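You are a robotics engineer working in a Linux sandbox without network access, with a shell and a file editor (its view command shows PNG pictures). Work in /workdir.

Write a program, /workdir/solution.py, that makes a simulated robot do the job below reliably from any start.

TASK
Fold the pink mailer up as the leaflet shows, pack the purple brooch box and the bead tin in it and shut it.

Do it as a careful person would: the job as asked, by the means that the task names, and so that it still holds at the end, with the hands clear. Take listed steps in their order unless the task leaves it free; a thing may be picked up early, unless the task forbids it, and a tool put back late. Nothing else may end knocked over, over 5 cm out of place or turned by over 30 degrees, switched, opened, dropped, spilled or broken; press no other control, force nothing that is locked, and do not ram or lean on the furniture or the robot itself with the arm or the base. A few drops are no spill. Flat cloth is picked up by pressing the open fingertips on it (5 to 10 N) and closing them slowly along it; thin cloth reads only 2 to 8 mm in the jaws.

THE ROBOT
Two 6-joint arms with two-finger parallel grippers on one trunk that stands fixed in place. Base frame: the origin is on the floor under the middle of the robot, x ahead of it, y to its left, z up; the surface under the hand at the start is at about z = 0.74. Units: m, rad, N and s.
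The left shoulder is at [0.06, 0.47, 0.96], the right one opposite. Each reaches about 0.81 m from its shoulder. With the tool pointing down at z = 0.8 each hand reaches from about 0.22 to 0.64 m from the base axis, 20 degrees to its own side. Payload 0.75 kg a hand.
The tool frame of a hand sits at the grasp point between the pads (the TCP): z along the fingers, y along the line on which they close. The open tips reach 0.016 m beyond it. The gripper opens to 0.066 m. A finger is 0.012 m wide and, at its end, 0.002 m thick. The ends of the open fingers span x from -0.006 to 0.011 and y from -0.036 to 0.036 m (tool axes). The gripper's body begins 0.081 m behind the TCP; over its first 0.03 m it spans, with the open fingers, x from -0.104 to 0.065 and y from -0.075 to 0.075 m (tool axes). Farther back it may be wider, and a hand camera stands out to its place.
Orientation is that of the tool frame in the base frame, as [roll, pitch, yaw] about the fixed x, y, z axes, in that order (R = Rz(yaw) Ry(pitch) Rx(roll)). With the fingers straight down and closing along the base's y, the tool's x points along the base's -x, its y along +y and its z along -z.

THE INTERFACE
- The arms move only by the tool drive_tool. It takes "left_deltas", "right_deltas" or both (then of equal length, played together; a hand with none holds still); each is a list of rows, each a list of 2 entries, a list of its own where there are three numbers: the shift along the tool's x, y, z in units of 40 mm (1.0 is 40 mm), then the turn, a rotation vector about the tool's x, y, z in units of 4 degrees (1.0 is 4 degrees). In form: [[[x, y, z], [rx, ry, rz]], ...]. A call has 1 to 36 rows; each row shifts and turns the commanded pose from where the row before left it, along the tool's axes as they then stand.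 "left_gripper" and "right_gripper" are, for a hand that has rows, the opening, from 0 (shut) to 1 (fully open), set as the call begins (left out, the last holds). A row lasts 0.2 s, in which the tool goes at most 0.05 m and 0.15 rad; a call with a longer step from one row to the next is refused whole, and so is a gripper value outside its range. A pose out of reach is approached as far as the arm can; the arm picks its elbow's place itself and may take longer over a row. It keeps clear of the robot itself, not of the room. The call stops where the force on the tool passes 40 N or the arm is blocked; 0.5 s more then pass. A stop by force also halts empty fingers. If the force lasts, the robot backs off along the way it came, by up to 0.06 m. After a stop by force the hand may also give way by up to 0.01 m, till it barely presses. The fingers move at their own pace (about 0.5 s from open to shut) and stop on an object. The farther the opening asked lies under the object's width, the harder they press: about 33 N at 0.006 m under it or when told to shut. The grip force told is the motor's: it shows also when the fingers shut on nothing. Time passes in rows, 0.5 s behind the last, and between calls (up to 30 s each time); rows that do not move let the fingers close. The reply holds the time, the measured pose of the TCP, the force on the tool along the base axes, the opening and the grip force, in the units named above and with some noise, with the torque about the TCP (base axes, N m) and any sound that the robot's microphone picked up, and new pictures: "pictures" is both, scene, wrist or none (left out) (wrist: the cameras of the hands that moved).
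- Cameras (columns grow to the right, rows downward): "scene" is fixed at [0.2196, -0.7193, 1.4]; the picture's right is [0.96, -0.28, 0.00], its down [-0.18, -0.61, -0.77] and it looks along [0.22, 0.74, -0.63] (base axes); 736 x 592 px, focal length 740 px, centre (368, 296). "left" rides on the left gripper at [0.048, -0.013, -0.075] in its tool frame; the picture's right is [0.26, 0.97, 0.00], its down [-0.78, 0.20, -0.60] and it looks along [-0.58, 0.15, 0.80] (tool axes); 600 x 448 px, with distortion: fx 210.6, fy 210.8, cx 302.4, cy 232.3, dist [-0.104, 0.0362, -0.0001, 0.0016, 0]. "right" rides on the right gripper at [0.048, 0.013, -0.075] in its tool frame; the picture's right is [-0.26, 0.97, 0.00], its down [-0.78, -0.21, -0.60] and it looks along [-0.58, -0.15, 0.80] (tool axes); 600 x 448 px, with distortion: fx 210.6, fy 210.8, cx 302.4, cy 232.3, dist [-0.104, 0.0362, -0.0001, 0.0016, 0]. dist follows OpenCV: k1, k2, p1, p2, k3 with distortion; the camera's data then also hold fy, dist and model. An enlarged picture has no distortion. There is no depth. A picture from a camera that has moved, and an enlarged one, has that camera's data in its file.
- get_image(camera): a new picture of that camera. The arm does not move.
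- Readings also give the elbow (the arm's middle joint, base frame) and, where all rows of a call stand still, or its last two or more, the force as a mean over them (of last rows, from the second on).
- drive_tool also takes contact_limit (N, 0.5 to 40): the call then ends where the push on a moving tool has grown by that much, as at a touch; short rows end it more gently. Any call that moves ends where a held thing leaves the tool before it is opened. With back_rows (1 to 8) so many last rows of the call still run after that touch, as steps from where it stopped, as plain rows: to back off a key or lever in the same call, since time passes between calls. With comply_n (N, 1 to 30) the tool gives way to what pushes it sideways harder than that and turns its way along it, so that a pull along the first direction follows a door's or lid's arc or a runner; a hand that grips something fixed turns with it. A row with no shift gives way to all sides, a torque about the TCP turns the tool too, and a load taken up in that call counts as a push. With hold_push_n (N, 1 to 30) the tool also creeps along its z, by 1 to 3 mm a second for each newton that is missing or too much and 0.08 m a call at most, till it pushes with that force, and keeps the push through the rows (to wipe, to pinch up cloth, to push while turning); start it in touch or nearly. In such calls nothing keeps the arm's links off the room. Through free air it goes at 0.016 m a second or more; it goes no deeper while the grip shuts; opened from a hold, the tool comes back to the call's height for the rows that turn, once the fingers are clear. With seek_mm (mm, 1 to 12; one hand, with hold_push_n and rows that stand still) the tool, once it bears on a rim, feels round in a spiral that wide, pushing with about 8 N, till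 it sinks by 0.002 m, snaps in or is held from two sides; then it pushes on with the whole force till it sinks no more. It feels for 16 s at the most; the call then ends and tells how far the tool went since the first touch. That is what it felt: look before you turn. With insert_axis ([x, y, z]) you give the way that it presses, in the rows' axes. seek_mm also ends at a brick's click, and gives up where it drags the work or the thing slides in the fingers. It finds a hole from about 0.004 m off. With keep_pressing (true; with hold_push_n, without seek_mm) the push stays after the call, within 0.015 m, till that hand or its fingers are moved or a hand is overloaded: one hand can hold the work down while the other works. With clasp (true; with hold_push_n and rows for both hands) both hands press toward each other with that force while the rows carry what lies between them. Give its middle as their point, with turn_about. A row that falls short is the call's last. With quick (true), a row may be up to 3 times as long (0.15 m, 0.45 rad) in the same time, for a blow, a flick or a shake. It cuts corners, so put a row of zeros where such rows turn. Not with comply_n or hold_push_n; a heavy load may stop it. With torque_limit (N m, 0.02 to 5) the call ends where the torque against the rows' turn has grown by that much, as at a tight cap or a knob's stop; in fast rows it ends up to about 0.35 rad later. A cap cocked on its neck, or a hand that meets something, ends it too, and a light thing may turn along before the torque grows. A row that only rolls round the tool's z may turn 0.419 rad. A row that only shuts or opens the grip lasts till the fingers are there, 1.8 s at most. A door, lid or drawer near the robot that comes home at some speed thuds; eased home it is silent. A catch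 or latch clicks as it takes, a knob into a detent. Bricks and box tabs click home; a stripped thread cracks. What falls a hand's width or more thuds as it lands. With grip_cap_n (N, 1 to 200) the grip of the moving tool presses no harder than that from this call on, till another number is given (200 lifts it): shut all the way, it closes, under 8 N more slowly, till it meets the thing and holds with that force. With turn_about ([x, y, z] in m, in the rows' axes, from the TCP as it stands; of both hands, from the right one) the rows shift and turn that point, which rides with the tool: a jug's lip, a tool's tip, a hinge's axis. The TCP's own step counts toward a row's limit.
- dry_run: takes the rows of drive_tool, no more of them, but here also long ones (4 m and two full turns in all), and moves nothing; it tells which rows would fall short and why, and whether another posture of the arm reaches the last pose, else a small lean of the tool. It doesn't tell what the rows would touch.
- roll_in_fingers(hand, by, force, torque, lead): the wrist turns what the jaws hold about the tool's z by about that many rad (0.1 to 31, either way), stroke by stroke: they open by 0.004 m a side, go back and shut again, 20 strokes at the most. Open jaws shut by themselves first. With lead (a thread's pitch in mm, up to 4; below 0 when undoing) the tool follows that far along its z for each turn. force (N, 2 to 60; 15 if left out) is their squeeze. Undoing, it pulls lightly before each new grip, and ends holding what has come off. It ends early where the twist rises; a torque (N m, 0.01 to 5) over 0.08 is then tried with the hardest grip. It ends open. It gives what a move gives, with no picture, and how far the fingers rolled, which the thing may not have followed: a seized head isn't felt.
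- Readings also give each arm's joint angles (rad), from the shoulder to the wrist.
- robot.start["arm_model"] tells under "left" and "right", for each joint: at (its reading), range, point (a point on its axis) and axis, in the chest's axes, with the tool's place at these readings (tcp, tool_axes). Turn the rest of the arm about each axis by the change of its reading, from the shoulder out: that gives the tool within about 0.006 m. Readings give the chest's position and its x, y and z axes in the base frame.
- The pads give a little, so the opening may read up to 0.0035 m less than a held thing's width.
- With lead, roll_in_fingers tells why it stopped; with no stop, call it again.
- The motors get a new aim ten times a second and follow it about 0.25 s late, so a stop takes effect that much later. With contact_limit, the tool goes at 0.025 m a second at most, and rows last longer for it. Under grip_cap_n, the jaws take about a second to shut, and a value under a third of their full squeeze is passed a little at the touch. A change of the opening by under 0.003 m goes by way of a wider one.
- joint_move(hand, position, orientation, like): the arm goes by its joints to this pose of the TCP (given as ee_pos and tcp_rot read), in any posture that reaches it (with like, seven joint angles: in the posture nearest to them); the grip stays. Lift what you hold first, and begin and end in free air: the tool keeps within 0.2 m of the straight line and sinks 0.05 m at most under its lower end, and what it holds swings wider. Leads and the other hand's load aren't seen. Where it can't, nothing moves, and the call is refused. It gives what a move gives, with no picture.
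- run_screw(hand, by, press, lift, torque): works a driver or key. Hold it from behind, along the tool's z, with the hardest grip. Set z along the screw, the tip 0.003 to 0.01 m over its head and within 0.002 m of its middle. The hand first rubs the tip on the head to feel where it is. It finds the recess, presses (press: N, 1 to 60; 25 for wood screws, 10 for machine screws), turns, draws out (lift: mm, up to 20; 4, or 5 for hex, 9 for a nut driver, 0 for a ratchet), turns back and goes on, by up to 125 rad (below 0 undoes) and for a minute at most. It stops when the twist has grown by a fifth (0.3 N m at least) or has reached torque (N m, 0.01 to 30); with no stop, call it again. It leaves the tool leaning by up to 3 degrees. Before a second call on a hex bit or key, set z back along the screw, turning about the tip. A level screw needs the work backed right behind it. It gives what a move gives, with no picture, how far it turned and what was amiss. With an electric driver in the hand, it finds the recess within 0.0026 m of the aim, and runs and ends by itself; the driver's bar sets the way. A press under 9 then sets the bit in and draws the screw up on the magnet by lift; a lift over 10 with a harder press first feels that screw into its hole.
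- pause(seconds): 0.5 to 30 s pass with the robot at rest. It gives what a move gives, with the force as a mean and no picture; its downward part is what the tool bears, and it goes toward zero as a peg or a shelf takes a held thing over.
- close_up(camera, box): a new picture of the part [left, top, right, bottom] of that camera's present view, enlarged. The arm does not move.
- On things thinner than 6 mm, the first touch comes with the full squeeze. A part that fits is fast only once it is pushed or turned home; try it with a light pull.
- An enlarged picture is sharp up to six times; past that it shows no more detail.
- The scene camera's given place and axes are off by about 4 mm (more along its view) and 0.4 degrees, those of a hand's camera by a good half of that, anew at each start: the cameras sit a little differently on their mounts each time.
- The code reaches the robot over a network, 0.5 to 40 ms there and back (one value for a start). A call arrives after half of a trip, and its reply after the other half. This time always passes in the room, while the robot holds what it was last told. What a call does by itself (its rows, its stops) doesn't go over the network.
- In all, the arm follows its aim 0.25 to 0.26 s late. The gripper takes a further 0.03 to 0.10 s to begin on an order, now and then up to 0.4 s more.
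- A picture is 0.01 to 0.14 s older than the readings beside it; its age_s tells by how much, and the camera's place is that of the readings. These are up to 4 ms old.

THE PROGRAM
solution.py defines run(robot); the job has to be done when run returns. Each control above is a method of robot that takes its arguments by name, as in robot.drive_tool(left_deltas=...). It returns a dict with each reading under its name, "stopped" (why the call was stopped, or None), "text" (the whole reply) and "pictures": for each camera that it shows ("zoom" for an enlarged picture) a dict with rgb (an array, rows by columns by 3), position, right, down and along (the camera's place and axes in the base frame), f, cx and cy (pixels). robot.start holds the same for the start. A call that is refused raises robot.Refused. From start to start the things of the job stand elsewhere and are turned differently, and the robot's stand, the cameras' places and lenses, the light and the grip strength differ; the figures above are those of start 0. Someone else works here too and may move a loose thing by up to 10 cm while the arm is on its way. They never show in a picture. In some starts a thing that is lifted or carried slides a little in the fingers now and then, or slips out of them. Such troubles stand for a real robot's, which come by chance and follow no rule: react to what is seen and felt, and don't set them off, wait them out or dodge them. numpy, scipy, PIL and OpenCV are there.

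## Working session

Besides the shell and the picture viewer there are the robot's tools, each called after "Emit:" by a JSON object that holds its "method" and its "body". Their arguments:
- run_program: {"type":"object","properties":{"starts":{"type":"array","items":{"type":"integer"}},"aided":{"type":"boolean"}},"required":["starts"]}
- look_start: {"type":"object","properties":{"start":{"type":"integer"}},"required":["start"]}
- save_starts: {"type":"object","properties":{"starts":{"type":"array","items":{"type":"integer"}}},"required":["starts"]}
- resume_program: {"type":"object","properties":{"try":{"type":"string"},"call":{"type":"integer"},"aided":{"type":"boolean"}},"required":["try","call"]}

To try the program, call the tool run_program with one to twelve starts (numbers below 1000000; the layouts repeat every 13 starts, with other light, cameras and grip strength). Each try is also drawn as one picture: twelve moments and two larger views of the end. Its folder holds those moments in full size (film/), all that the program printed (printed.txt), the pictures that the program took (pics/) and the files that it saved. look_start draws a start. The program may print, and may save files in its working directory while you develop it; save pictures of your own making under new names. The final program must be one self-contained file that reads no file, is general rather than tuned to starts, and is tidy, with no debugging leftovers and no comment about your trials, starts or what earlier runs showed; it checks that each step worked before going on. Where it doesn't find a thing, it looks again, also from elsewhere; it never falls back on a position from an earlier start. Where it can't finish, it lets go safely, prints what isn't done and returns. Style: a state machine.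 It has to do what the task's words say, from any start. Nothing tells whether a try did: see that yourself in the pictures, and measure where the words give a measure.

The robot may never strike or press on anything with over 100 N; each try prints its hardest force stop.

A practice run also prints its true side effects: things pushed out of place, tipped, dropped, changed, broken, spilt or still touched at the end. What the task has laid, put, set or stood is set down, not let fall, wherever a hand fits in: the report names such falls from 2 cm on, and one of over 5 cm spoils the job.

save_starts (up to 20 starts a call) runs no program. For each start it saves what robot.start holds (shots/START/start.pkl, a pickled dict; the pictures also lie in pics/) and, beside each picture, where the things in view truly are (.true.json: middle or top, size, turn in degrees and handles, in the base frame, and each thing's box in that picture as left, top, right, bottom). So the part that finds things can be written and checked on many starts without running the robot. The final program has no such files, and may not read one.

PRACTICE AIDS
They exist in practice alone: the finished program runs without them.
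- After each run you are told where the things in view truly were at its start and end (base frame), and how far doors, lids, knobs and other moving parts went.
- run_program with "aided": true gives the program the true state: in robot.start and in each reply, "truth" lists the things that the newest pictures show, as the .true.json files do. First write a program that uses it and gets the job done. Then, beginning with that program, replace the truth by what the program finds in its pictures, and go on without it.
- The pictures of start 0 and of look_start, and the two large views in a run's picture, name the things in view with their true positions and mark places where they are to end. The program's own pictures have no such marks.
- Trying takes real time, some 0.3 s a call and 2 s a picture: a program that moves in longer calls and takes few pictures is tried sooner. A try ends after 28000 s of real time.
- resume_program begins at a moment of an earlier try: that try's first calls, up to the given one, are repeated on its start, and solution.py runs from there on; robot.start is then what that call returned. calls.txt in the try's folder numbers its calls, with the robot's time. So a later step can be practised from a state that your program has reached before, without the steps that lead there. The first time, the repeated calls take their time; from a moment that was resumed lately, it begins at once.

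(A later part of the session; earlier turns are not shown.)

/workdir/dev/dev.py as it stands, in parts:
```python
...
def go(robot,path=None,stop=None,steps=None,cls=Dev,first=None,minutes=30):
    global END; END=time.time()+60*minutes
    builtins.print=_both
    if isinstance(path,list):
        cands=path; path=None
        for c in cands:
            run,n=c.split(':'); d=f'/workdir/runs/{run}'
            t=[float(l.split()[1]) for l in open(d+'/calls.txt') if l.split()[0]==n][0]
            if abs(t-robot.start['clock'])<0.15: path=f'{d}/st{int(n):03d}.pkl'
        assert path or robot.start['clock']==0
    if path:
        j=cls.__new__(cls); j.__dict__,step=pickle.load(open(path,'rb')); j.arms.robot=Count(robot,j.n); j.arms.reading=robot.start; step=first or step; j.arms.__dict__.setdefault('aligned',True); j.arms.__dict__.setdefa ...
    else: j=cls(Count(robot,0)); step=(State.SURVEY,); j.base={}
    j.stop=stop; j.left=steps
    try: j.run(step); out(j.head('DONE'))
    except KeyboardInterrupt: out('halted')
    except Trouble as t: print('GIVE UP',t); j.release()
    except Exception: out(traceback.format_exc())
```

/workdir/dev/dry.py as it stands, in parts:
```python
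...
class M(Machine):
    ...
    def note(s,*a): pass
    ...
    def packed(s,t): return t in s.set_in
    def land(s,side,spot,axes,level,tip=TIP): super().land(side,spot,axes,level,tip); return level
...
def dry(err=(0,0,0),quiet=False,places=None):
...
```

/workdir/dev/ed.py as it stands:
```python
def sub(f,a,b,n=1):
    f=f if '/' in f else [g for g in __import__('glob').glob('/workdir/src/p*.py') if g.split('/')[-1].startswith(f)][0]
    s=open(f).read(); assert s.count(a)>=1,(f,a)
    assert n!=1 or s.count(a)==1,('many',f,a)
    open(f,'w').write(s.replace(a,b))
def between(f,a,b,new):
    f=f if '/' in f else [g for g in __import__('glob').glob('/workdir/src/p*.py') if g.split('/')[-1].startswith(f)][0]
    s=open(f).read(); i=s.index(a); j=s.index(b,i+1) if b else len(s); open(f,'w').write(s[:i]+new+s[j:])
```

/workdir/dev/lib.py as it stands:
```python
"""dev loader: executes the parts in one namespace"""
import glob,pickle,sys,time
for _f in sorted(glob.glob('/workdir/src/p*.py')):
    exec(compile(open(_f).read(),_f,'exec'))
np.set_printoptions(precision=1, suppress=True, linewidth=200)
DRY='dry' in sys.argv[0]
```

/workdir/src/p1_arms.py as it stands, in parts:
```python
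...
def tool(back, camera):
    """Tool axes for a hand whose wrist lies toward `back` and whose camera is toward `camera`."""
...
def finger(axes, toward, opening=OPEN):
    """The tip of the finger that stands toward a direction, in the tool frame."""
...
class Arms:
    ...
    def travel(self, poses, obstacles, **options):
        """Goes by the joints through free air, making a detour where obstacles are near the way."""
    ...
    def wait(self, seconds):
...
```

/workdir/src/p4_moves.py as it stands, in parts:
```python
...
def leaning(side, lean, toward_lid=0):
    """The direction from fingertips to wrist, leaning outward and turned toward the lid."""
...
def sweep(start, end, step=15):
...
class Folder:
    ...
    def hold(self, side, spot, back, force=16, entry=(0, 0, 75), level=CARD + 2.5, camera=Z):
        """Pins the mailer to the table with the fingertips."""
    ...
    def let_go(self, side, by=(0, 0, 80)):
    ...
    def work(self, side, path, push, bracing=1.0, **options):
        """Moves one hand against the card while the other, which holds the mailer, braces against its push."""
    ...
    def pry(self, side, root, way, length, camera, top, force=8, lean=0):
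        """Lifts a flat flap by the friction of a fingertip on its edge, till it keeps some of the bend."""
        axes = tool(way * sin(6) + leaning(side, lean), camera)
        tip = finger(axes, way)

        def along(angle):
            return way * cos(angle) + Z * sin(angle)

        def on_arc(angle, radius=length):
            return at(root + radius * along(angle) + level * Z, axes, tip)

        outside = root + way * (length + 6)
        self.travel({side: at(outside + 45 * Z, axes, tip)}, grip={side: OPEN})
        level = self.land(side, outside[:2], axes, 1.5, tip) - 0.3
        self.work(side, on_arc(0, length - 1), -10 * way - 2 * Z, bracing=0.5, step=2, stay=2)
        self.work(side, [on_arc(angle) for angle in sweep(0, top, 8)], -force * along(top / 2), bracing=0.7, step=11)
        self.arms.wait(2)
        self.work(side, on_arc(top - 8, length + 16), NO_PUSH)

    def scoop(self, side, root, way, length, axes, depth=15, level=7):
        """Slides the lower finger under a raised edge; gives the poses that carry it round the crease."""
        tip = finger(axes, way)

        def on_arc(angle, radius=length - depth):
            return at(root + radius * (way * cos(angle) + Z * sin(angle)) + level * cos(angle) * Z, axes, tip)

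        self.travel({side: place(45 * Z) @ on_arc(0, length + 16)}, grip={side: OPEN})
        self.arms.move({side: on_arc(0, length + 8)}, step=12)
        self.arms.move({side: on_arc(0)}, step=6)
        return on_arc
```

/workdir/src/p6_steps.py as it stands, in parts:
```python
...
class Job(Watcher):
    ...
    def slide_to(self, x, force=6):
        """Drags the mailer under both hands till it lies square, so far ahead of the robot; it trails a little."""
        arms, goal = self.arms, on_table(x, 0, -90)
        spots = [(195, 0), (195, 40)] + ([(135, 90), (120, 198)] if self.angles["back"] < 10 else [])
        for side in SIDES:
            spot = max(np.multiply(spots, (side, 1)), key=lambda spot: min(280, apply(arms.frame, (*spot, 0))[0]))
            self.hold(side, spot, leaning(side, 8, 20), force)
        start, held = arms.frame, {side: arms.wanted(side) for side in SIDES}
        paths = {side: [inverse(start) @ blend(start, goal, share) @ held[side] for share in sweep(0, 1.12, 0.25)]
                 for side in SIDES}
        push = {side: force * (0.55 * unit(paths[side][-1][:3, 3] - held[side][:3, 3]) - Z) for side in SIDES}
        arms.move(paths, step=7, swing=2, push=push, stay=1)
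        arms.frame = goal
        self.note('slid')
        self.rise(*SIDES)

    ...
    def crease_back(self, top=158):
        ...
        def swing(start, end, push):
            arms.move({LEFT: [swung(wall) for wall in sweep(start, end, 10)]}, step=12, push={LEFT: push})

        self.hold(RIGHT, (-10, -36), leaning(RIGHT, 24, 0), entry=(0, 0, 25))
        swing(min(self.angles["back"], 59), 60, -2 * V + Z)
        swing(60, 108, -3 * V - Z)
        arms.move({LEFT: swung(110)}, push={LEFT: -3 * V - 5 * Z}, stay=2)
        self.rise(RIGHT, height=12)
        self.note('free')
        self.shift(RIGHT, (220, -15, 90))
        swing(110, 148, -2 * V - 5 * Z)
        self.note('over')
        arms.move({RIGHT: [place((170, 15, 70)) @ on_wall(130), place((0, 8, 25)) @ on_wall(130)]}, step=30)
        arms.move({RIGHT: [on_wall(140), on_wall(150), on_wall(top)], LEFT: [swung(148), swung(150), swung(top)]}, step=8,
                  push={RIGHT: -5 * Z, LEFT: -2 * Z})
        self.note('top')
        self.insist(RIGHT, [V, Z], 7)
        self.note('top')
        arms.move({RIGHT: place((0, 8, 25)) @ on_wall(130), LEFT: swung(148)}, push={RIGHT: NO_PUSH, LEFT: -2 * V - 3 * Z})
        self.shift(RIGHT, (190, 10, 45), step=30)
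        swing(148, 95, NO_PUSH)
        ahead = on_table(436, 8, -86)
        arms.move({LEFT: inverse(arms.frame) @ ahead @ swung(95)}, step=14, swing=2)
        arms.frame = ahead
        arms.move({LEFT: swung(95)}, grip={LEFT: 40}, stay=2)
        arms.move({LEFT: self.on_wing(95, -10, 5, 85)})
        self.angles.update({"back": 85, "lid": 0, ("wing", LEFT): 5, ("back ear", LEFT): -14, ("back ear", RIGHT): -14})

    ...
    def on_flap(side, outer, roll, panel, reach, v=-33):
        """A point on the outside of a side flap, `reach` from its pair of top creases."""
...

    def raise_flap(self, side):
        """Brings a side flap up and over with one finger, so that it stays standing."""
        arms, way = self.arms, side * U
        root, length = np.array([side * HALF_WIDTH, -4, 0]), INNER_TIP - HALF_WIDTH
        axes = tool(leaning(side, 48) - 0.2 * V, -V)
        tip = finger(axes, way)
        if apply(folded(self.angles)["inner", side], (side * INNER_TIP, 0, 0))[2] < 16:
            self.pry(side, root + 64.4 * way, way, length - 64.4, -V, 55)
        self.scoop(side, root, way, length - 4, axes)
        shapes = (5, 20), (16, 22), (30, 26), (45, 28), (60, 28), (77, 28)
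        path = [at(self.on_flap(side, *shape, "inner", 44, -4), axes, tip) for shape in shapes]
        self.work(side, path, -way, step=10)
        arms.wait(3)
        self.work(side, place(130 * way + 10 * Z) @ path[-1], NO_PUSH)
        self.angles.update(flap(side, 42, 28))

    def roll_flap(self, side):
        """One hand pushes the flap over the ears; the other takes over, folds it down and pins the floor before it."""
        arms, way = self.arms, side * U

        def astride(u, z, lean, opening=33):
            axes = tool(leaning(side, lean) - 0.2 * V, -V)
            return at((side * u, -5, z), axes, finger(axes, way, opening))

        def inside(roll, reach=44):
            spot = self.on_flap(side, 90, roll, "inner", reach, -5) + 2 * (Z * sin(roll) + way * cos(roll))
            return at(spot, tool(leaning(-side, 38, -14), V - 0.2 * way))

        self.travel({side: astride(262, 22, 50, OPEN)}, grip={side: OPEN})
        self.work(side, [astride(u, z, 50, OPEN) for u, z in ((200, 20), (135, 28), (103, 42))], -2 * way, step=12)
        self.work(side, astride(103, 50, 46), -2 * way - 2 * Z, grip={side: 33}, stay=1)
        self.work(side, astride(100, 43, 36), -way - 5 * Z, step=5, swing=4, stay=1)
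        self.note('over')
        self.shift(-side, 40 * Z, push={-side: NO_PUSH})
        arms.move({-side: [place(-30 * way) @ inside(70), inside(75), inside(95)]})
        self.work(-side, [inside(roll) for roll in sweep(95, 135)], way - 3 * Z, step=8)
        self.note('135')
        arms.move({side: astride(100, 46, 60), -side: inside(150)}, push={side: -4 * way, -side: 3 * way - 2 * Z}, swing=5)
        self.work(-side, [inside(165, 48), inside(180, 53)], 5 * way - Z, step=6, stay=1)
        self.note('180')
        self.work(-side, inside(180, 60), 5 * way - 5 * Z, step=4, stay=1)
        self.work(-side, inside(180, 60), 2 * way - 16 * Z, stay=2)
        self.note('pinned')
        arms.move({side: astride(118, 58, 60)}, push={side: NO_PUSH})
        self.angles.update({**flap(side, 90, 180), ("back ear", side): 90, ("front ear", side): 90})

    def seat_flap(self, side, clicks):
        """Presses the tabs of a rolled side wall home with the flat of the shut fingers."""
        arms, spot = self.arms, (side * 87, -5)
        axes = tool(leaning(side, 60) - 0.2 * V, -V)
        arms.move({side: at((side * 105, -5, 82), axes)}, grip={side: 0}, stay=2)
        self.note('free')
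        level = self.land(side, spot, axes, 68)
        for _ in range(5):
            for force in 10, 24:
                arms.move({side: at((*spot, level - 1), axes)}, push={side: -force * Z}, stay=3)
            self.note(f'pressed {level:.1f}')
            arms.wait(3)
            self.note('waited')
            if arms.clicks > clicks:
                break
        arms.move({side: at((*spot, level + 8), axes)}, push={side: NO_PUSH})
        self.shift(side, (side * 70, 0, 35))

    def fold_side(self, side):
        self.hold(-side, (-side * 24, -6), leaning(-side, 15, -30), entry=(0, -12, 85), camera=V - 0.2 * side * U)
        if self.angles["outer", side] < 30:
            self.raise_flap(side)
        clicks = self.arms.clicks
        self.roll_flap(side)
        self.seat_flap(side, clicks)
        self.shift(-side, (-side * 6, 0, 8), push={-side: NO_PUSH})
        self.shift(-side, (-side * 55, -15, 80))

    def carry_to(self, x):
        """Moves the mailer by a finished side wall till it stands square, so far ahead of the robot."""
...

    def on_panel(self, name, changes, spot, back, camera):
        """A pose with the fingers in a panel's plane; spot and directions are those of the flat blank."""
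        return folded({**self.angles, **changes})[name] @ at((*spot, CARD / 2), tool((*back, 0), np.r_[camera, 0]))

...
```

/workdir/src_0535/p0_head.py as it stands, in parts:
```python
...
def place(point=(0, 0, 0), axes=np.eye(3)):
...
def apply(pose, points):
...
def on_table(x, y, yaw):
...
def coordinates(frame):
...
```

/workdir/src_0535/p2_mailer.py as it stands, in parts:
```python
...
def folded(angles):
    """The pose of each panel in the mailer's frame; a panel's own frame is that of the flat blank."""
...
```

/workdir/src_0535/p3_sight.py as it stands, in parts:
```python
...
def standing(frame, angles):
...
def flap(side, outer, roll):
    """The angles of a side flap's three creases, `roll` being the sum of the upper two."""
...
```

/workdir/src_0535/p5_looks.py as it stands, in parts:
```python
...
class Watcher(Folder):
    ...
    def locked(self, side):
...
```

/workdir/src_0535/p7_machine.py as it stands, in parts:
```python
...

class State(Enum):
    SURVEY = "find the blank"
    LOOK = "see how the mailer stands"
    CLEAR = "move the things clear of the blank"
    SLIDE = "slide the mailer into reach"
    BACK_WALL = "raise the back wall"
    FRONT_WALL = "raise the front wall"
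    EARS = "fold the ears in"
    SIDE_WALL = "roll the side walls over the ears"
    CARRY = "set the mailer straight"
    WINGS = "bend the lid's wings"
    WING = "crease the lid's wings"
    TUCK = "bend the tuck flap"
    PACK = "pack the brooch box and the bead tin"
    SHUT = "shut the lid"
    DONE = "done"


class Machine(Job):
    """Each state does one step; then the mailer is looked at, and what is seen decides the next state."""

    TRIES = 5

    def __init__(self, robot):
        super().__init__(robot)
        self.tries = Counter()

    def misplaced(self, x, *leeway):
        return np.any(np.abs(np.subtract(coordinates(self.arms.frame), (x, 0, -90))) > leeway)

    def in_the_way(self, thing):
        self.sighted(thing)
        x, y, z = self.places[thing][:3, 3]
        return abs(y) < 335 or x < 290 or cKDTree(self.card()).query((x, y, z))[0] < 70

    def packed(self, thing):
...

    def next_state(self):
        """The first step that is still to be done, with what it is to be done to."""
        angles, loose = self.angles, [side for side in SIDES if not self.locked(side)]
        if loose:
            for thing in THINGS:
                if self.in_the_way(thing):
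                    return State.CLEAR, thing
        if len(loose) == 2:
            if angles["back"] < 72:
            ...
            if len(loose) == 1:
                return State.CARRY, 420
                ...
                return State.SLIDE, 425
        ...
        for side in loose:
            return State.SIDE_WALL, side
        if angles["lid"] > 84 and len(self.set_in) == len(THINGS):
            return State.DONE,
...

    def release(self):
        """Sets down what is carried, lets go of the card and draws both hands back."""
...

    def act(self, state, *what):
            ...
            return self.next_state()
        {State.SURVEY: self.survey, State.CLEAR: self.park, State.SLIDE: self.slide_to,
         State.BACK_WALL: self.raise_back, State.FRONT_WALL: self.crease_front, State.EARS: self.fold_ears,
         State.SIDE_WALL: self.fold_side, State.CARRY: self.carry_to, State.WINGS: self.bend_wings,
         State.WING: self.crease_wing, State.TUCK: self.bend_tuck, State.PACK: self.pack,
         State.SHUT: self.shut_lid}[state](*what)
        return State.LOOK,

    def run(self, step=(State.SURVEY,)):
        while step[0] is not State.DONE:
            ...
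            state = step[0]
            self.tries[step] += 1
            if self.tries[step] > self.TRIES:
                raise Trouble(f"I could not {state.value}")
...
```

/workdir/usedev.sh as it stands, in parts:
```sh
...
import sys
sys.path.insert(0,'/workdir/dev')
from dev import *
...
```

```bash
cd /workdir && cp -r src src_0700 && python - <<'E'
import sys; sys.path.insert(0,'/workdir/dev')
from ed import *
sub('p4','axes = tool(way * sin(6) + leaning(side, lean), camera)','axes = tool(way * sin(13) + leaning(side, lean), camera)')
sub('p4','-10 * way - 2 * Z, bracing=0.5','-9 * way - 5.5 * Z, bracing=0.5')
sub('p4','''[on_arc(angle) for angle in sweep(0, top, 8)], -force * along(top / 2), bracing=0.7, step=11)''','''[on_arc(angle) for angle in sweep(0, top, 8)], -force * along(top / 2), bracing=0.7, step=9)''')
between('p4','    def scoop(',None,'''    def scoop(self, side, root, way, length, axes, depth=15):
        """Slides the lower finger along the table under a raised edge; gives the poses that carry it round the crease."""
        tip = finger(axes, way)

        def on_arc(angle, radius=length - depth):
            return at(root + radius * (way * cos(angle) + Z * sin(angle)) + level * cos(angle) * Z, axes, tip)

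        outside = root + way * (length + 9)
        self.travel({side: at(outside + 7 * way + 50 * Z, axes, tip)}, grip={side: OPEN})
        level = self.land(side, outside[:2], axes, 2.5, tip) + 0.5
        self.work(side, on_arc(0), -1.5 * way, step=6)
        level += 4
        return on_arc
''')
between('p6','    def raise_flap(','    def roll_flap(','''    def hold_floor(self, side):
        """Pins the floor with the hand that stands opposite a side wall."""
        self.hold(-side, (-side * 24, -6), leaning(-side, 15, -30), entry=(0, -12, 85), camera=V - 0.2 * side * U)

    def raise_flap(self, side):
        """Brings a side flap up with one finger, so that it stays standing."""
        way, root, length = side * U, np.array([side * HALF_WIDTH, -4, 0]), INNER_TIP - HALF_WIDTH
        axes = tool(leaning(side, 48) - 0.2 * V, -V)
        self.hold_floor(side)
        if apply(folded(self.angles)["inner", side], (side * INNER_TIP, 0, 0))[2] < 16:
            self.pry(side, root, way, length, -V, 24, 6)
            self.note('pried')
        self.scoop(side, root, way, length, axes, 19)
        self.note('under')
        path = [at(self.on_flap(side, outer, 18, "inner", 42, -4), axes, finger(axes, way)) for outer in sweep(-10, 80)]
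        self.work(side, path, -way, step=10)
        self.note('up')
        self.arms.wait(3)
        self.work(side, place(130 * way + 10 * Z) @ path[-1], NO_PUSH)
        self.angles.update(flap(side, 44, 8))
        self.let_go(-side, (0, -12, 85))

''')
sub('p6','''        self.hold(-side, (-side * 24, -6), leaning(-side, 15, -30), entry=(0, -12, 85), camera=V - 0.2 * side * U)
        if self.angles["outer", side] < 30:
            self.raise_flap(side)
        clicks = self.arms.clicks
''','''        clicks = self.arms.clicks
        self.hold_floor(side)
''')
sub('p6',"            self.note(f'pressed {level:.1f}')\n","")
sub('p6',"        self.note('free')\n        level = self.land(side, spot, axes, 68)","        level = self.land(side, spot, axes, 68)")
sub('p7','''    SIDE_WALL = "roll''','''    FLAP = "raise the side flaps"
    SIDE_WALL = "roll''')
sub('p7','''            return State.SIDE_WALL, side
''','''            return State.FLAP if angles["outer", side] < 30 else State.SIDE_WALL, side
''')
sub('p7','''         State.SIDE_WALL: self.fold_side, State.CARRY: self.carry_to, State.WINGS: self.bend_wings,
         State.WING: self.crease_wing, State.TUCK: self.bend_tuck, State.PACK: self.pack,
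         State.SHUT: self.shut_lid}''','''         State.FLAP: self.raise_flap, State.SIDE_WALL: self.fold_side, State.CARRY: self.carry_to,
         State.WINGS: self.bend_wings, State.WING: self.crease_wing, State.TUCK: self.bend_tuck,
         State.PACK: self.pack, State.SHUT: self.shut_lid}''')
E
cat src/p5_looks.py; grep -n "def flap" -A12 src/p3_sight.py; cat dev/dry.py | head -70
```

```text
# ---------------------------------------------------------------- looking

# Viewpoints of the right hand: fingertips, way to the wrist, way to the camera. The left hand mirrors them.
SURVEY = [((125, -40, 190), (0.35, -0.35, 1), V), ((150, 40, 110), leaning(1, 45), V),
          ((150, 100, 90), leaning(1, 40, -12), U), ((150, 130, 110), leaning(1, 25, 20), U),
          ((120, 140, 120), leaning(1, 20, 30), -V), ((150, 20, 100), leaning(1, 48, -12), -V),
          ((130, 20, 130), leaning(1, 12, -50), -V), ((160, 0, 120), leaning(1, 20, -40), U),
          ((270, -20, 190), (0.2, -0.2, 1), V + U)]
LOOKS = [[((190, 8, 185), (0.45, 0, 1), U), ((140, -105, 200), (0.15, -0.6, 1), 0.3 * U - V)],
         [((230, -40, 200), (0.45, -0.2, 1), U - 0.5 * V), ((125, -75, 230), (0.35, -0.45, 1), V)],
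         [((220, 25, 260), (0.4, 0, 1), U), ((190, -90, 290), (0.2, -0.4, 1), 0.6 * U - V)]]
SEARCHES = [((320, -30, 220), (0.1, -0.35, 1), -V), ((280, -40, 240), (0.35, -0.45, 1), V + 1.2 * U),
            ((420, 30, 250), (0.1, -0.1, 1), -V), ((150, -60, 250), (0.35, -0.45, 1), V)]


class Watcher(Folder):
    """Keeps track of the mailer and of the things to pack."""

    def __init__(self, robot):
        super().__init__(robot)
        self.cameras = {side: Camera(NAME[side], robot.start, hand) for side, hand in self.arms.hands.items()}
        self.scene = Camera("scene", robot.start)
        self.views = [View(camera, robot.start["pictures"][camera.name]) for camera in (self.scene, *self.cameras.values())]
        self.whole_scene = self.views[0]
        self.places = {}

    def view(self, camera):
        return View(camera, self.arms.robot.get_image(camera=camera.name)["pictures"][camera.name])

    def close_view(self):
        """The part of the scene that the mailer can fill, enlarged."""
        room = np.vstack([block((-250, -140, 0), (250, 310, 0), 500), block((-150, -20, 300), (150, 160, 300), 500)])
        pixels = np.clip(self.whole_scene.project(apply(self.arms.frame, room)), 0, self.whole_scene.size)
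        box = np.r_[pixels.min(0), pixels.max(0)].astype(int).tolist()
        if min(box[2] - box[0], box[3] - box[1]) < 60:
            return self.view(self.scene)
        return View(self.scene, self.arms.robot.close_up(camera="scene", box=box)["pictures"]["zoom"])

    def views_from(self, frame, viewpoint):
        """Takes both hands to a viewpoint that is given in `frame`, and a picture with each."""
        poses = {}
        for side in SIDES:
            tip, back, camera = np.multiply(viewpoint, (side, 1, 1))
            poses[side] = inverse(self.arms.frame) @ frame @ at(tip, tool(back, camera))
        self.travel(poses, grip={side: OPEN for side in SIDES}, stay=2)
        return [self.view(camera) for camera in self.cameras.values()]

    def survey(self):
        """Finds the flat blank, views it from many sides and calibrates arms and cameras on it."""
        self.arms.align()
        for side, hand in self.arms.hands.items():
            hand.offsets, hand.shift, self.cameras[side].error = np.zeros(6), np.zeros(3), np.zeros(6)
        self.arms.frame = search_place(self.views, on_table(340, 50, -90), {}, 220, 60, 20)
        x, y, _ = coordinates(self.arms.frame)
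        frame = on_table(np.clip(x, 290, 340), np.clip(y / 3, -35, 35), -90)
        views = [view for viewpoint in SURVEY for view in self.views_from(frame, viewpoint)]
        self.views = [self.view(self.scene)] + views[-4:]
        views.append(self.close_view())
        frame = search_place(views[::3], self.arms.frame, {}, 30, 10, 8)
        self.arms.frame, shares = calibrate([self.scene, *self.cameras.values()], views, frame)
        self.note(f'survey {np.round(shares, 2).tolist()}', False)
        if np.sort(shares)[2] < 0.55:
            raise Trouble("the views of the blank do not agree")
        for thing in THINGS:
            self.find(thing)

    def locked(self, side):
        return self.angles["outer", side] > 80 and self.angles["top", side] + self.angles["inner", side] > 160

    def look(self):
        """Measures the mailer's place and all its creases; where they aren't found, again from elsewhere."""
        loose = [side for side in SIDES if not self.locked(side)]
        parts = ["back", "front"] * (len(loose) == 2) + ["lid", "tuck"]
        parts += [(name, side) for name in ("outer", "wing") for side in SIDES]
        parts += [(name, side) for name in ("back ear", "front ear") for side in loose]
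        self.arms.align()
        for viewpoints in LOOKS:
            x, y, yaw = coordinates(self.arms.frame)
            frame = on_table(np.clip(x, 340, 440), np.clip(y / 2, -50, 50), np.clip(yaw, -98, -82))
            self.views = [view for viewpoint in viewpoints for view in self.views_from(frame, viewpoint)]
            self.views.append(self.close_view())
            fits = []
            for distance, swing, step in (0, 0, 8), (40, 12, 8), (140, 40, 14):
                frame = search_place(self.views, self.arms.frame, self.angles, distance, swing, step)
                fits.append(fit_mailer(self.views, frame, self.angles, parts))
                if fits[-1][2] > 0.82:
                    break
            frame, angles, share = max(fits, key=lambda fit: fit[2])
            self.fitted(frame, angles, [fit[2] for fit in fits])
            if share > 0.4:
                self.arms.frame, self.angles = frame, angles
            if share > 0.7:
                return
        raise Trouble("the mailer is not to be seen as it should be")

    def sighted(self, thing):
        """Whether the last views show a thing; its pose is noted."""
        pose, score = search_thing(self.views, thing, (150, -560), (640, 640), 3)
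        if score > 0.42:
            self.places[thing] = pose
        return score > 0.42

    def find(self, thing):
        """A thing's pose, from the last views or else from new ones."""
        viewpoints = iter(SEARCHES)
        while not self.sighted(thing):
            viewpoint = next(viewpoints, None)
            if viewpoint is None:
                raise Trouble(f"the {thing} is not to be seen")
            self.views = self.views_from(on_table(330, 0, -90), viewpoint) + [self.view(self.scene)]
        return self.places[thing]
240:def flap(side, outer, roll):
241-    """The angles of a side flap's three creases, `roll` being the sum of the upper two."""
242-    top = np.interp(roll, (0, 80, 180), (0, 45, 82))
243-    return {("outer", side): outer, ("top", side): top, ("inner", side): roll - top}
244-
245-
246-def shapes(part):
247-    """The angles that are tried for a crease, or for all of a side flap."""
248-    if part[0] == "outer":
249-        return [flap(part[1], outer, roll) for outer in range(0, 91, 15) for roll in range(0, 181, 20)]
250-    low, high = {"back": (0, 105), "front": (0, 110), "lid": (-25, 95)}.get(part, (-20, 110))
251-    low = -60 if "ear" in part[0] else low
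252-    return [{part: angle} for angle in range(low, high + 1, 5 if part in ("back", "lid") else 10)]
"""dry run of the machine: python dry.py [dx dy dyaw] [v]"""
from fake import *
import lib
class F2(Fake):
    Refused=KeyError
    def joint_move(s,**kw): return s.read()
    def read(s):
        r=super().read()
        for side in SIDES:
            if s.w[side]==0: r[NAME[side]+'_width']=s.job.gripw/1000
        return r
class M(Machine):
    gripw=2; err=(0,0,0)
    def note(s,*a): pass
    def fitted(s,*a): pass
    def entered(s,step):
        if step[0] is not State.LOOK: print(f'== {s.arms.robot.t:.0f}s',step[0].name,*step[1:],np.round(coordinates(s.arms.frame)))
        s.step=step if step[0] is not State.LOOK else s.step
        if step[0] in(State.PACK,State.CLEAR): s.gripw=THINGS[step[1]][0]-2
        else: s.gripw=2
    def view(s,c): return None
    def close_view(s): return None
    def sighted(s,t): return True
    def packed(s,t): return t in s.set_in
    def land(s,side,spot,axes,level,tip=TIP): super().land(side,spot,axes,level,tip); return level
    def look(s):
        if s.step[0] in(State.SLIDE,State.CARRY,State.BACK_WALL): s.arms.frame=moved(s.arms.frame,s.err)
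        if s.step[0] is State.SHUT: s.angles.update(back=90,lid=90,tuck=90)
        super().look()
lib.search_place=lambda v,f,*a:f
lib.fit_mailer=lambda v,f,a,p:(f,a,1)
lib.calibrate=lambda c,v,f:(f,np.ones(9))
lib.search_thing=lambda v,t,*a:(J.places[t],1)
def dry(err=(0,0,0),quiet=False,places=None):
    global J
    f=F2(); J=j=M(f); f.job=j; j.err=err
    j.places=places or {'brooch box':on_table(300,330,40),'bead tin':on_table(450,-250,-20)}
    for side,h in j.arms.hands.items():
        def row(q,F,h=h,side=side):
            if sys._getframe(1).f_code.co_name=='play': f.rows[side].append(q)
            return Hand.aim_at(h,q,F)
        h.aim_at=row
    j.run(); print('total',round(f.t),'s',f.n,'calls')
if __name__=='__main__':
    dry(tuple(map(float,sys.argv[1:4])) if len(sys.argv)>3 else (0,0,0))
```

```bash
cd /workdir && python - <<'E'
import sys; sys.path.insert(0,'/workdir/dev')
from ed import *
sub('p6','on_table(436, 8, -86)','on_table(424, 20, -95)')
sub('p6','''            spot = max(np.multiply(spots, (side, 1)), key=lambda spot: min(280, apply(arms.frame, (*spot, 0))[0]))
            self.hold(side, spot, leaning(side, 8, 20), force)
''','''            spot = max(np.multiply(spots, (side, 1)), key=lambda spot: min(280, apply(arms.frame, (*spot, 0))[0]))
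            if self.angles["outer", side] < 15:
                self.hold(side, spot, leaning(side, 8, 20), force)
            else:
                self.hold(side, (side * 20, -20), leaning(side, 21), force)
''')
sub('p6','''    def on_panel(self''','''    def move_to(self, x):
        if any(map(self.locked, SIDES)):
            self.carry_to(x)
        else:
            self.slide_to(x)

    def on_panel(self''')
between('p7','class State(Enum)','    def in_the_way','''class State(Enum):
    SURVEY = "find the blank"
    LOOK = "see how the mailer stands"
    CLEAR = "move the things clear of the blank"
    PLACE = "bring the mailer into reach"
    BACK_WALL = "raise the back wall"
    FRONT_WALL = "raise the front wall"
    EARS = "fold the ears in"
    FLAP = "raise the side flaps"
    SIDE_WALL = "roll the side walls over the ears"
    WINGS = "bend the lid's wings"
    WING = "crease the lid's wings"
    TUCK = "bend the tuck flap"
    PACK = "pack the brooch box and the bead tin"
    SHUT = "shut the lid"
    DONE = "done"


# Where the arms work best on the mailer: its x, and the leeway in x, y and yaw.
STATIONS = {State.BACK_WALL: (306, (11, 25, 6)), State.FRONT_WALL: (423, (15, 24, 9)),
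            **dict.fromkeys((State.EARS, State.FLAP, State.SIDE_WALL), (418, (22, 30, 11))),
            **dict.fromkeys((State.WINGS, State.WING, State.TUCK, State.PACK, State.SHUT), (380, (25, 30, 9)))}


class Machine(Job):
    """Each state does one step; then the mailer is looked at, and what is seen decides the next state."""

    TRIES = 5

    def __init__(self, robot):
        super().__init__(robot)
        self.tries = Counter()
        self.placings = 0

''')
between('p7','    def next_state','    def release','''    def step_due(self):
        """The first step of the job that is still to be done, with what it is to be done to."""
        angles, loose = self.angles, [side for side in SIDES if not self.locked(side)]
        for thing in THINGS:
            if loose and self.in_the_way(thing):
                return State.CLEAR, thing
        if len(loose) == 2 and angles["back"] < 72:
            return State.BACK_WALL,
        if len(loose) == 2 and angles["front"] < 70:
            return State.FRONT_WALL,
        for side in loose:
            if min(angles["back ear", side], angles["front ear", side]) < EAR_IN and angles["outer", side] < 30:
                return State.EARS, side
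        for side in loose:
            return State.FLAP if angles["outer", side] < 30 else State.SIDE_WALL, side
        if angles["lid"] > 84 and len(self.set_in) == len(THINGS):
            return State.DONE,
        if min(angles["wing", side] for side in SIDES) < 30:
            return State.WINGS,
        for side in SIDES:
            if angles["wing", side] < 80:
                return State.WING, side
        if angles["tuck"] < 38:
            return State.TUCK,
        for thing in THINGS:
            if not self.packed(thing):
                return State.PACK, thing
        return State.SHUT,

    def next_state(self):
        """The step that is due, unless the mailer has to be brought to its station first."""
        step = self.step_due()
        if step[0] in STATIONS and self.placings < 3:
            x, leeway = STATIONS[step[0]]
            off = np.abs(np.subtract(coordinates(self.arms.frame), (x, 0, -90)))
            if np.any(off * (1 + self.tries[step] / 4) > leeway):
                return State.PLACE, x
        return step

''')
between('p7','        {State.SURVEY: self.survey','        return State.LOOK,\n\n    def run','''        self.placings = self.placings + 1 if state is State.PLACE else 0
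        {State.SURVEY: self.survey, State.CLEAR: self.park, State.PLACE: self.move_to,
         State.BACK_WALL: self.raise_back, State.FRONT_WALL: self.crease_front, State.EARS: self.fold_ears,
         State.FLAP: self.raise_flap, State.SIDE_WALL: self.fold_side, State.WINGS: self.bend_wings,
         State.WING: self.crease_wing, State.TUCK: self.bend_tuck, State.PACK: self.pack,
         State.SHUT: self.shut_lid}[state](*what)
''')
sub('p7','            self.tries[step] += 1\n','            self.tries[step] += state is not State.PLACE\n')
sub('/workdir/dev/dry.py','(State.SLIDE,State.CARRY,State.BACK_WALL)','(State.PLACE,State.BACK_WALL)')
sub('/workdir/dev/dev.py',"j.arms.__dict__.setdefault('clicks',0)","j.arms.__dict__.setdefault('clicks',0); j.__dict__.setdefault('placings',0)")
E
cat dev/rmap.py; cd dev; python dry.py 2>&1 | cut -c1-200 | tail -90
```

```text
"""reach map of steps: python rmap.py step[,step] 'xs' 'ys' 'yaws'"""
from view import *
from multiprocessing import Pool
HP={w:np.vstack([p[::3] for p in handpts(w).values()]) for w in (0,66)}
class Q:
    Refused=KeyError
    def __init__(s): s.start=START; s.w={-1:66,1:66}; s.rows={-1:[],1:[]}; s.worst={}
    def read(s):
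        r={'stopped':None,'text':'','clock':0}
        for side,h in s.job.arms.hands.items():
            P=h.chain(h.joints)[0]; q=np.zeros(7); q[JOINTS]=h.joints; n=NAME[side]
            r.update({n+'_ee_pos':P[:3,3]/1000,n+'_tcp_rot':Rotation.from_matrix(P[:3,:3]).as_euler('xyz'),n+'_joint angles':q,n+'_width':(s.w[side] or s.job.gripw)/1000})
        return r
    def pause(s,seconds): return s.read()
    def joint_move(s,**k): return s.read()
    def drive_tool(s,**kw):
        f=sys._getframe(); line=0
        while f and not line:
            if 'p6_' in f.f_code.co_filename: line=f.f_lineno
            f=f.f_back
        def rec(k,d,tag=''):
            if d<s.worst.get(k,(999,))[0]: s.worst[k]=(d,f'{tag}@{line}')
        R={}
        for side in SIDES:
            if NAME[side]+'_gripper' in kw: s.w[side]=66*kw[NAME[side]+'_gripper']
            R[side]=s.rows[side]; s.rows[side]=[]
        for i in range(max(map(len,R.values()))):
            W={}
            for side in SIDES:
                h=s.job.arms.hands[side]; q=R[side][i] if R[side] else h.joints; c='LR'[side>0]
                W[side]=w=apply(h.pose(q),HP[66 if s.w[side]>25 else 0])
                if not R[side]: continue
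                m=np.degrees(np.minimum(q-h.limits[:,0],h.limits[:,1]-q)); rec('lim',m.min(),c+str(m.argmin())); rec('pitch',np.degrees(abs(q[4])),c)
                rec('plat',np.hypot(np.maximum(w[:,0]-168,0),np.maximum(w[:,2]-833,0)).min(),c); rec('leaf',(600+(w[:,2]-740)*0.6-w[:,0]).min(),c)
            rec('hands',cKDTree(W[-1]).query(W[1],distance_upper_bound=40)[0].min())
        return s.read()
class D(Machine):
    gripw=2
    def note(s,*a): pass
    def land(s,side,spot,axes,level,tip=TIP): super().land(side,spot,axes,level,tip); return level
    def views_from(s,*a): pass
A0={}; A1={'back':82}; A2={**A1,'front':86}; A3={**A2,**{(n,s):82 for n in('back ear','front ear') for s in SIDES}}
A4={**A3,**flap(-1,90,180),**flap(1,90,180)}; A5={**A4,('wing',-1):47,('wing',1):47}; A6={**A4,('wing',-1):90,('wing',1):90}; A7={**A6,'tuck':50}
STEPS={'back':(A0,lambda j:j.raise_back()),'front':(A1,lambda j:j.crease_front()),'earsL':(A2,lambda j:j.fold_ears(-1)),'earsR':(A2,lambda j:j.fold_ears(1)),
 'sideL':(A3,lambda j:j.fold_side(-1)),'sideR':({**A3,**flap(-1,90,180)},lambda j:j.fold_side(1)),'wings':(A4,lambda j:j.bend_wings()),'wingL':(A5,lambda j:j.crease_wing(-1)),'wingR':(A5,lambda j:j.crease_wing(1)),
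 'tuck':(A6,lambda j:j.bend_tuck()),'shut':(A7,lambda j:j.shut_lid())}
def one(a):
    name,x,y,yaw=a; f=Q(); j=D(f); f.job=j; j.arms.frame=on_table(x,y,yaw); j.angles.update(STEPS[name][0])
    for side,h in j.arms.hands.items():
        tip,back,camera=np.multiply(LOOKS[0][1],(side,1,1)); h.joints=h.posture(on_table(np.clip(x,340,440),y/2,-90)@at(tip,tool(back,camera))); h.aim_at(h.joints,NO_PUSH)
        def row(q,F,h=h,side=side): f.rows[side].append(q); return Hand.aim_at(h,q,F)
        h.aim_at=row
    try: STEPS[name][1](j); e=''
    except Trouble as t: e=' FAIL '+str(t)[4:60]
    lim={'lim':12,'pitch':15,'plat':25,'leaf':20,'hands':20}
    return f'{name} {x} {y} {yaw}: '+' '.join(f'{k}={v:.0f}{t}' for k,(v,t) in f.worst.items() if v<lim[k])+e
if __name__=='__main__':
    import itertools
    with Pool(8) as p:
        for l in p.map(one,list(itertools.product(sys.argv[1].split(','),*[np.atleast_1d(eval(a)).tolist() for a in sys.argv[2:5]]))): print(l)
436s fold_side:240>roll_flap:212 Lfinger/Lback ear=5 Lfinger/Lfront ear=-1 Lfinger/Linner=-1 Lroot/Linner=-1 Lrail/Linner=-1 hands=18 Lfinger/Ltop=-0 Lcam/Linner=-1 Lfinger/Louter=4
438s fold_side:240>roll_flap:213 Lfinger/Lback ear=5 Lfinger/Lfront ear=-1 Lfinger/Louter=4 Lfinger/Ltop=-0 Lfinger/Linner=-1 Lroot/Linner=0 Lrail/Linner=-0 Lcam/Linner=-1 hands=11 Rrail/front=7
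439s fold_side:240>roll_flap:215 Lfinger/Lback ear=5 Lfinger/Lfront ear=-1 Lfinger/Louter=4 Lfinger/Ltop=-0 Lfinger/Linner=-1 Lroot/Linner=0 Lrail/Linner=-0 Lcam/Linner=-1 Rrail/front=6 hands=12 Rfing
440s fold_side:240>roll_flap:216 Lfinger/Lback ear=5 Lfinger/Lfront ear=-1 Lfinger/Louter=4 Lfinger/Ltop=-0 Lfinger/Linner=-1 Lroot/Linner=0 Lrail/Linner=-0 Lcam/Linner=-1 Rfinger/Louter=6 Rrail/front
441s fold_side:240>roll_flap:218 Lfinger/Lfront ear=3 Lfinger/Ltop=4 Lfinger/Linner=-1 Lroot/Linner=3 Lrail/Linner=4 Lcam/Linner=2
443s fold_side:241>seat_flap:226 hands=16
444s fold_side:241>seat_flap:226 Lfinger/Louter=2 Lfinger/Ltop=1 Lfinger/Linner=1 hands=14
445s fold_side:241>seat_flap:229 Lfinger/Louter=2 Lfinger/Ltop=1 Lfinger/Linner=1 hands=14
446s fold_side:241>seat_flap:229 Lfinger/Louter=2 Lfinger/Ltop=1 Lfinger/Linner=1 hands=14
451s fold_side:241>seat_flap:229 Lfinger/Louter=2 Lfinger/Ltop=1 Lfinger/Linner=1 hands=14
452s fold_side:241>seat_flap:229 Lfinger/Louter=2 Lfinger/Ltop=1 Lfinger/Linner=1 hands=14
456s fold_side:241>seat_flap:229 Lfinger/Louter=2 Lfinger/Ltop=1 Lfinger/Linner=1 hands=14
458s fold_side:241>seat_flap:229 Lfinger/Louter=2 Lfinger/Ltop=1 Lfinger/Linner=1 hands=14
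462s fold_side:241>seat_flap:229 Lfinger/Louter=2 Lfinger/Ltop=1 Lfinger/Linner=1 hands=14
463s fold_side:241>seat_flap:229 Lfinger/Louter=2 Lfinger/Ltop=1 Lfinger/Linner=1 hands=14
467s fold_side:241>seat_flap:229 Lfinger/Louter=2 Lfinger/Ltop=1 Lfinger/Linner=1 hands=14
469s fold_side:241>seat_flap:229 Lfinger/Louter=2 Lfinger/Ltop=1 Lfinger/Linner=1 hands=14
473s fold_side:241>seat_flap:234 hands=16
475s fold_side:242 Rfinger/Linner=5 Rrail/front=7
476s fold_side:243 Rrail/front=6
== 484s FLAP 1 [424.  20. -95.]
== 528s SIDE_WALL 1 [424.  20. -95.]
544s fold_side:240>roll_flap:204 Rfinger/Rinner=-1 Rfinger/Router=-1 Rcam/Rinner=1 Rfinger/Rtop=-1 Rrail/Rinner=0 Rroot/Rinner=-0 Rfinger/Rback ear=5 Rfinger/Rfront ear=-1
545s fold_side:240>roll_flap:205 Rfinger/Rback ear=6 Rfinger/Rfront ear=-0 Rfinger/Rinner=-1 Rroot/Rinner=0 Rrail/Rinner=2
546s fold_side:240>roll_flap:206 Rfinger/Rback ear=5 Rfinger/Rfront ear=-1 Rfinger/Rinner=-1 Rroot/Rinner=-1 Rrail/Rinner=-1 R pitch=16
551s fold_side:240>roll_flap:210 R pitch=16 Rfinger/Rback ear=5 Rfinger/Rfront ear=-0 Rfinger/Rinner=3 Rroot/Rinner=1 Rrail/Rinner=-0 hands=17
553s fold_side:240>roll_flap:212 R pitch=17 Rfinger/Rback ear=5 Rfinger/Rfront ear=-1 Rfinger/Rinner=-1 Rroot/Rinner=-1 Rrail/Rinner=-1 hands=18 Rfinger/Rtop=-0 Rcam/Rinner=-1 Rfinger/Router=4
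554s fold_side:240>roll_flap:213 Rfinger/Rback ear=5 Rfinger/Rfront ear=-1 Rfinger/Router=4 Rfinger/Rtop=-0 Rfinger/Rinner=-1 Rroot/Rinner=0 Rrail/Rinner=-0 Rcam/Rinner=-1 hands=11 Lrail/front=7
556s fold_side:240>roll_flap:215 Lrail/front=6 Rfinger/Rback ear=5 Rfinger/Rfront ear=-1 Rfinger/Router=4 Rfinger/Rtop=-0 Rfinger/Rinner=-1 Rroot/Rinner=0 Rrail/Rinner=-0 Rcam/Rinner=-1 hands=12 Lfing
557s fold_side:240>roll_flap:216 Lfinger/Router=6 Lrail/front=6 Rfinger/Rback ear=5 Rfinger/Rfront ear=-1 Rfinger/Router=4 Rfinger/Rtop=-0 Rfinger/Rinner=-1 Rroot/Rinner=0 Rrail/Rinner=-0 Rcam/Rinner=
558s fold_side:240>roll_flap:218 Rfinger/Rfront ear=3 Rfinger/Rtop=4 Rfinger/Rinner=-1 Rroot/Rinner=3 Rrail/Rinner=4 Rcam/Rinner=2
559s fold_side:241>seat_flap:226 hands=16
560s fold_side:241>seat_flap:226 Rfinger/Router=2 Rfinger/Rtop=1 Rfinger/Rinner=1 hands=14
562s fold_side:241>seat_flap:229 Rfinger/Router=2 Rfinger/Rtop=1 Rfinger/Rinner=1 hands=14
563s fold_side:241>seat_flap:229 Rfinger/Router=2 Rfinger/Rtop=1 Rfinger/Rinner=1 hands=14
567s fold_side:241>seat_flap:229 Rfinger/Router=2 Rfinger/Rtop=1 Rfinger/Rinner=1 hands=14
569s fold_side:241>seat_flap:229 Rfinger/Router=2 Rfinger/Rtop=1 Rfinger/Rinner=1 hands=14
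573s fold_side:241>seat_flap:229 Rfinger/Router=2 Rfinger/Rtop=1 Rfinger/Rinner=1 hands=14
574s fold_side:241>seat_flap:229 Rfinger/Router=2 Rfinger/Rtop=1 Rfinger/Rinner=1 hands=14
579s fold_side:241>seat_flap:229 Rfinger/Router=2 Rfinger/Rtop=1 Rfinger/Rinner=1 hands=14
580s fold_side:241>seat_flap:229 Rfinger/Router=2 Rfinger/Rtop=1 Rfinger/Rinner=1 hands=14
584s fold_side:241>seat_flap:229 Rfinger/Router=2 Rfinger/Rtop=1 Rfinger/Rinner=1 hands=14
585s fold_side:241>seat_flap:229 Rfinger/Router=2 Rfinger/Rtop=1 Rfinger/Rinner=1 hands=14
589s fold_side:241>seat_flap:234 hands=16
592s fold_side:242 Lfinger/Rinner=5 Lrail/front=7
593s fold_side:243 Lrail/front=6
== 601s PLACE 380 [424.  20. -95.]
605s move_to:259>carry_to:251 Rfinger/Rfront ear=-1 Rfinger/Router=-1 Rfinger/Rtop=-1 Rfinger/Rinner=-1
607s move_to:259>carry_to:252 Rfinger/Rfront ear=-1 Rfinger/Router=-1 Rfinger/Rtop=-1 Rfinger/Rinner=-0 Rfinger/front=2
== 616s WINGS [380.   0. -90.]
623s bend_wings:278 Lfinger/Lwing=-1 Rfinger/Rwing=-1
627s bend_wings:279 Lfinger/Lwing=-1 Rfinger/Rwing=-1
== 641s WING -1 [380.   0. -90.]
656s crease_wing:298>go:294 Lfinger/Lwing=-1
658s crease_wing:299>go:294 Lfinger/Lwing=-1
659s crease_wing:300>go:294 Lfinger/lid=2 Lfinger/Lwing=-1
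661s crease_wing:301>go:294 Lfinger/lid=-1 Lfinger/tuck=4 Lfinger/Lwing=-1 Lroot/Lwing=4
665s crease_wing:304>go:294 Lfinger/Lwing=-1
666s crease_wing:305>go:294 Lfinger/Lwing=-1
== 678s WING 1 [380.   0. -90.]
694s crease_wing:298>go:294 Rfinger/Rwing=-1
695s crease_wing:299>go:294 Rfinger/Rwing=-1
697s crease_wing:300>go:294 Rfinger/lid=2 Rfinger/Rwing=-1
698s crease_wing:301>go:294 Rfinger/lid=-1 Rfinger/tuck=4 Rfinger/Rwing=-1 Rroot/Rwing=4
702s crease_wing:304>go:294 Rfinger/Rwing=-1
704s crease_wing:305>go:294 Rfinger/Rwing=-1
== 716s TUCK [380.   0. -90.]
721s bend_tuck:321>hold_rim:311 Lfinger/Louter=1 Lfinger/Ltop=0 Lfinger/Linner=2 Lfinger/Lfront ear=4
723s bend_tuck:321>hold_rim:311 Lfinger/Lfront ear=4 Lfinger/Louter=2 Lfinger/Ltop=1 Lfinger/Linner=3
729s bend_tuck:324 Rfinger/tuck=-1
734s bend_tuck:325 Rfinger/tuck=-1
== 750s PACK brooch box [380.   0. -90.]
770s pack:404>set_down:378 Lfinger/Ltop=4 Lfinger/Linner=4
== 779s PACK bead tin [380.   0. -90.]
799s pack:404>set_down:378 Rfinger/Rtop=4 Rfinger/Rinner=4
== 808s SHUT [380.   0. -90.]
813s shut_lid:429>hold_rim:311 Lfinger/Louter=1 Lfinger/Ltop=0 Lfinger/Linner=2 Lfinger/Lfront ear=4
814s shut_lid:429>hold_rim:311 Lfinger/Lfront ear=4 Lfinger/Louter=2 Lfinger/Ltop=1 Lfinger/Linner=3
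823s shut_lid:432 Rfinger/lid=-0 Rfinger/tuck=0
824s shut_lid:435 Lfinger/Lfront ear=4 Lfinger/Louter=2 Lfinger/Ltop=1 Lfinger/Linner=3 Rfinger/lid=-1 Rfinger/tuck=-1
825s shut_lid:435 Lfinger/Lfront ear=4 Lfinger/Louter=2 Lfinger/Ltop=1 Lfinger/Linner=3 Rfinger/lid=-1 Rfinger/tuck=-1
827s shut_lid:435 Lfinger/Lfront ear=4 Lfinger/Louter=2 Lfinger/Ltop=1 Lfinger/Linner=3 Rfinger/lid=-1 Rfinger/tuck=-1
828s shut_lid:435 Lfinger/Lwing=4 Lfinger/Lfront ear=4 Lfinger/Louter=2 Lfinger/Ltop=1 Lfinger/Linner=3 Rfinger/tuck=-0 Rfinger/lid=-0
830s shut_lid:435 Lfinger/Lwing=3 Lfinger/Lfront ear=4 Lfinger/Louter=2 Lfinger/Ltop=1 Lfinger/Linner=3 Rfinger/tuck=-0 Rfinger/lid=-0
831s shut_lid:435 Lfinger/Lwing=4 Lfinger/Lfront ear=4 Lfinger/Louter=2 Lfinger/Ltop=1 Lfinger/Linner=3 Rfinger/lid=-0 Rfinger/tuck=-0
832s shut_lid:435 Lfinger/Lwing=4 Lfinger/Lfront ear=4 Lfinger/Louter=2 Lfinger/Ltop=1 Lfinger/Linner=3 Rfinger/lid=-0 Rfinger/tuck=-0
832s shut_lid:435 Lfinger/Lwing=4 Lfinger/Lfront ear=4 Lfinger/Louter=2 Lfinger/Ltop=1 Lfinger/Linner=3 Rfinger/lid=-0 Rfinger/tuck=-1 Rfinger/front=6
835s shut_lid:437 Lfinger/Lwing=5 Lfinger/Lfront ear=4 Lfinger/Louter=2 Lfinger/Ltop=1 Lfinger/Linner=3 Rfinger/front=6 Rfinger/lid=-0 Rfinger/tuck=-0
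837s shut_lid:439 Lfinger/lid=7 Lfinger/Lwing=7 Lfinger/Lfront ear=4 Lfinger/Louter=2 Lfinger/Ltop=1 Lfinger/Linner=3 Rfinger/lid=-0 Rfinger/front=6
total 855 s 397 calls
```

```bash
cd /workdir && cat > dev/e1.py <<'E'
from dev import *
class E1(Dev):
    notecams=('scene',)
E
cat > solution.py <<'E'
import sys
sys.path.insert(0,'/workdir/dev')
from e1 import *
def run(robot):
    go(robot,cls=E1,minutes=42)
E
```

```text
(no output)
```

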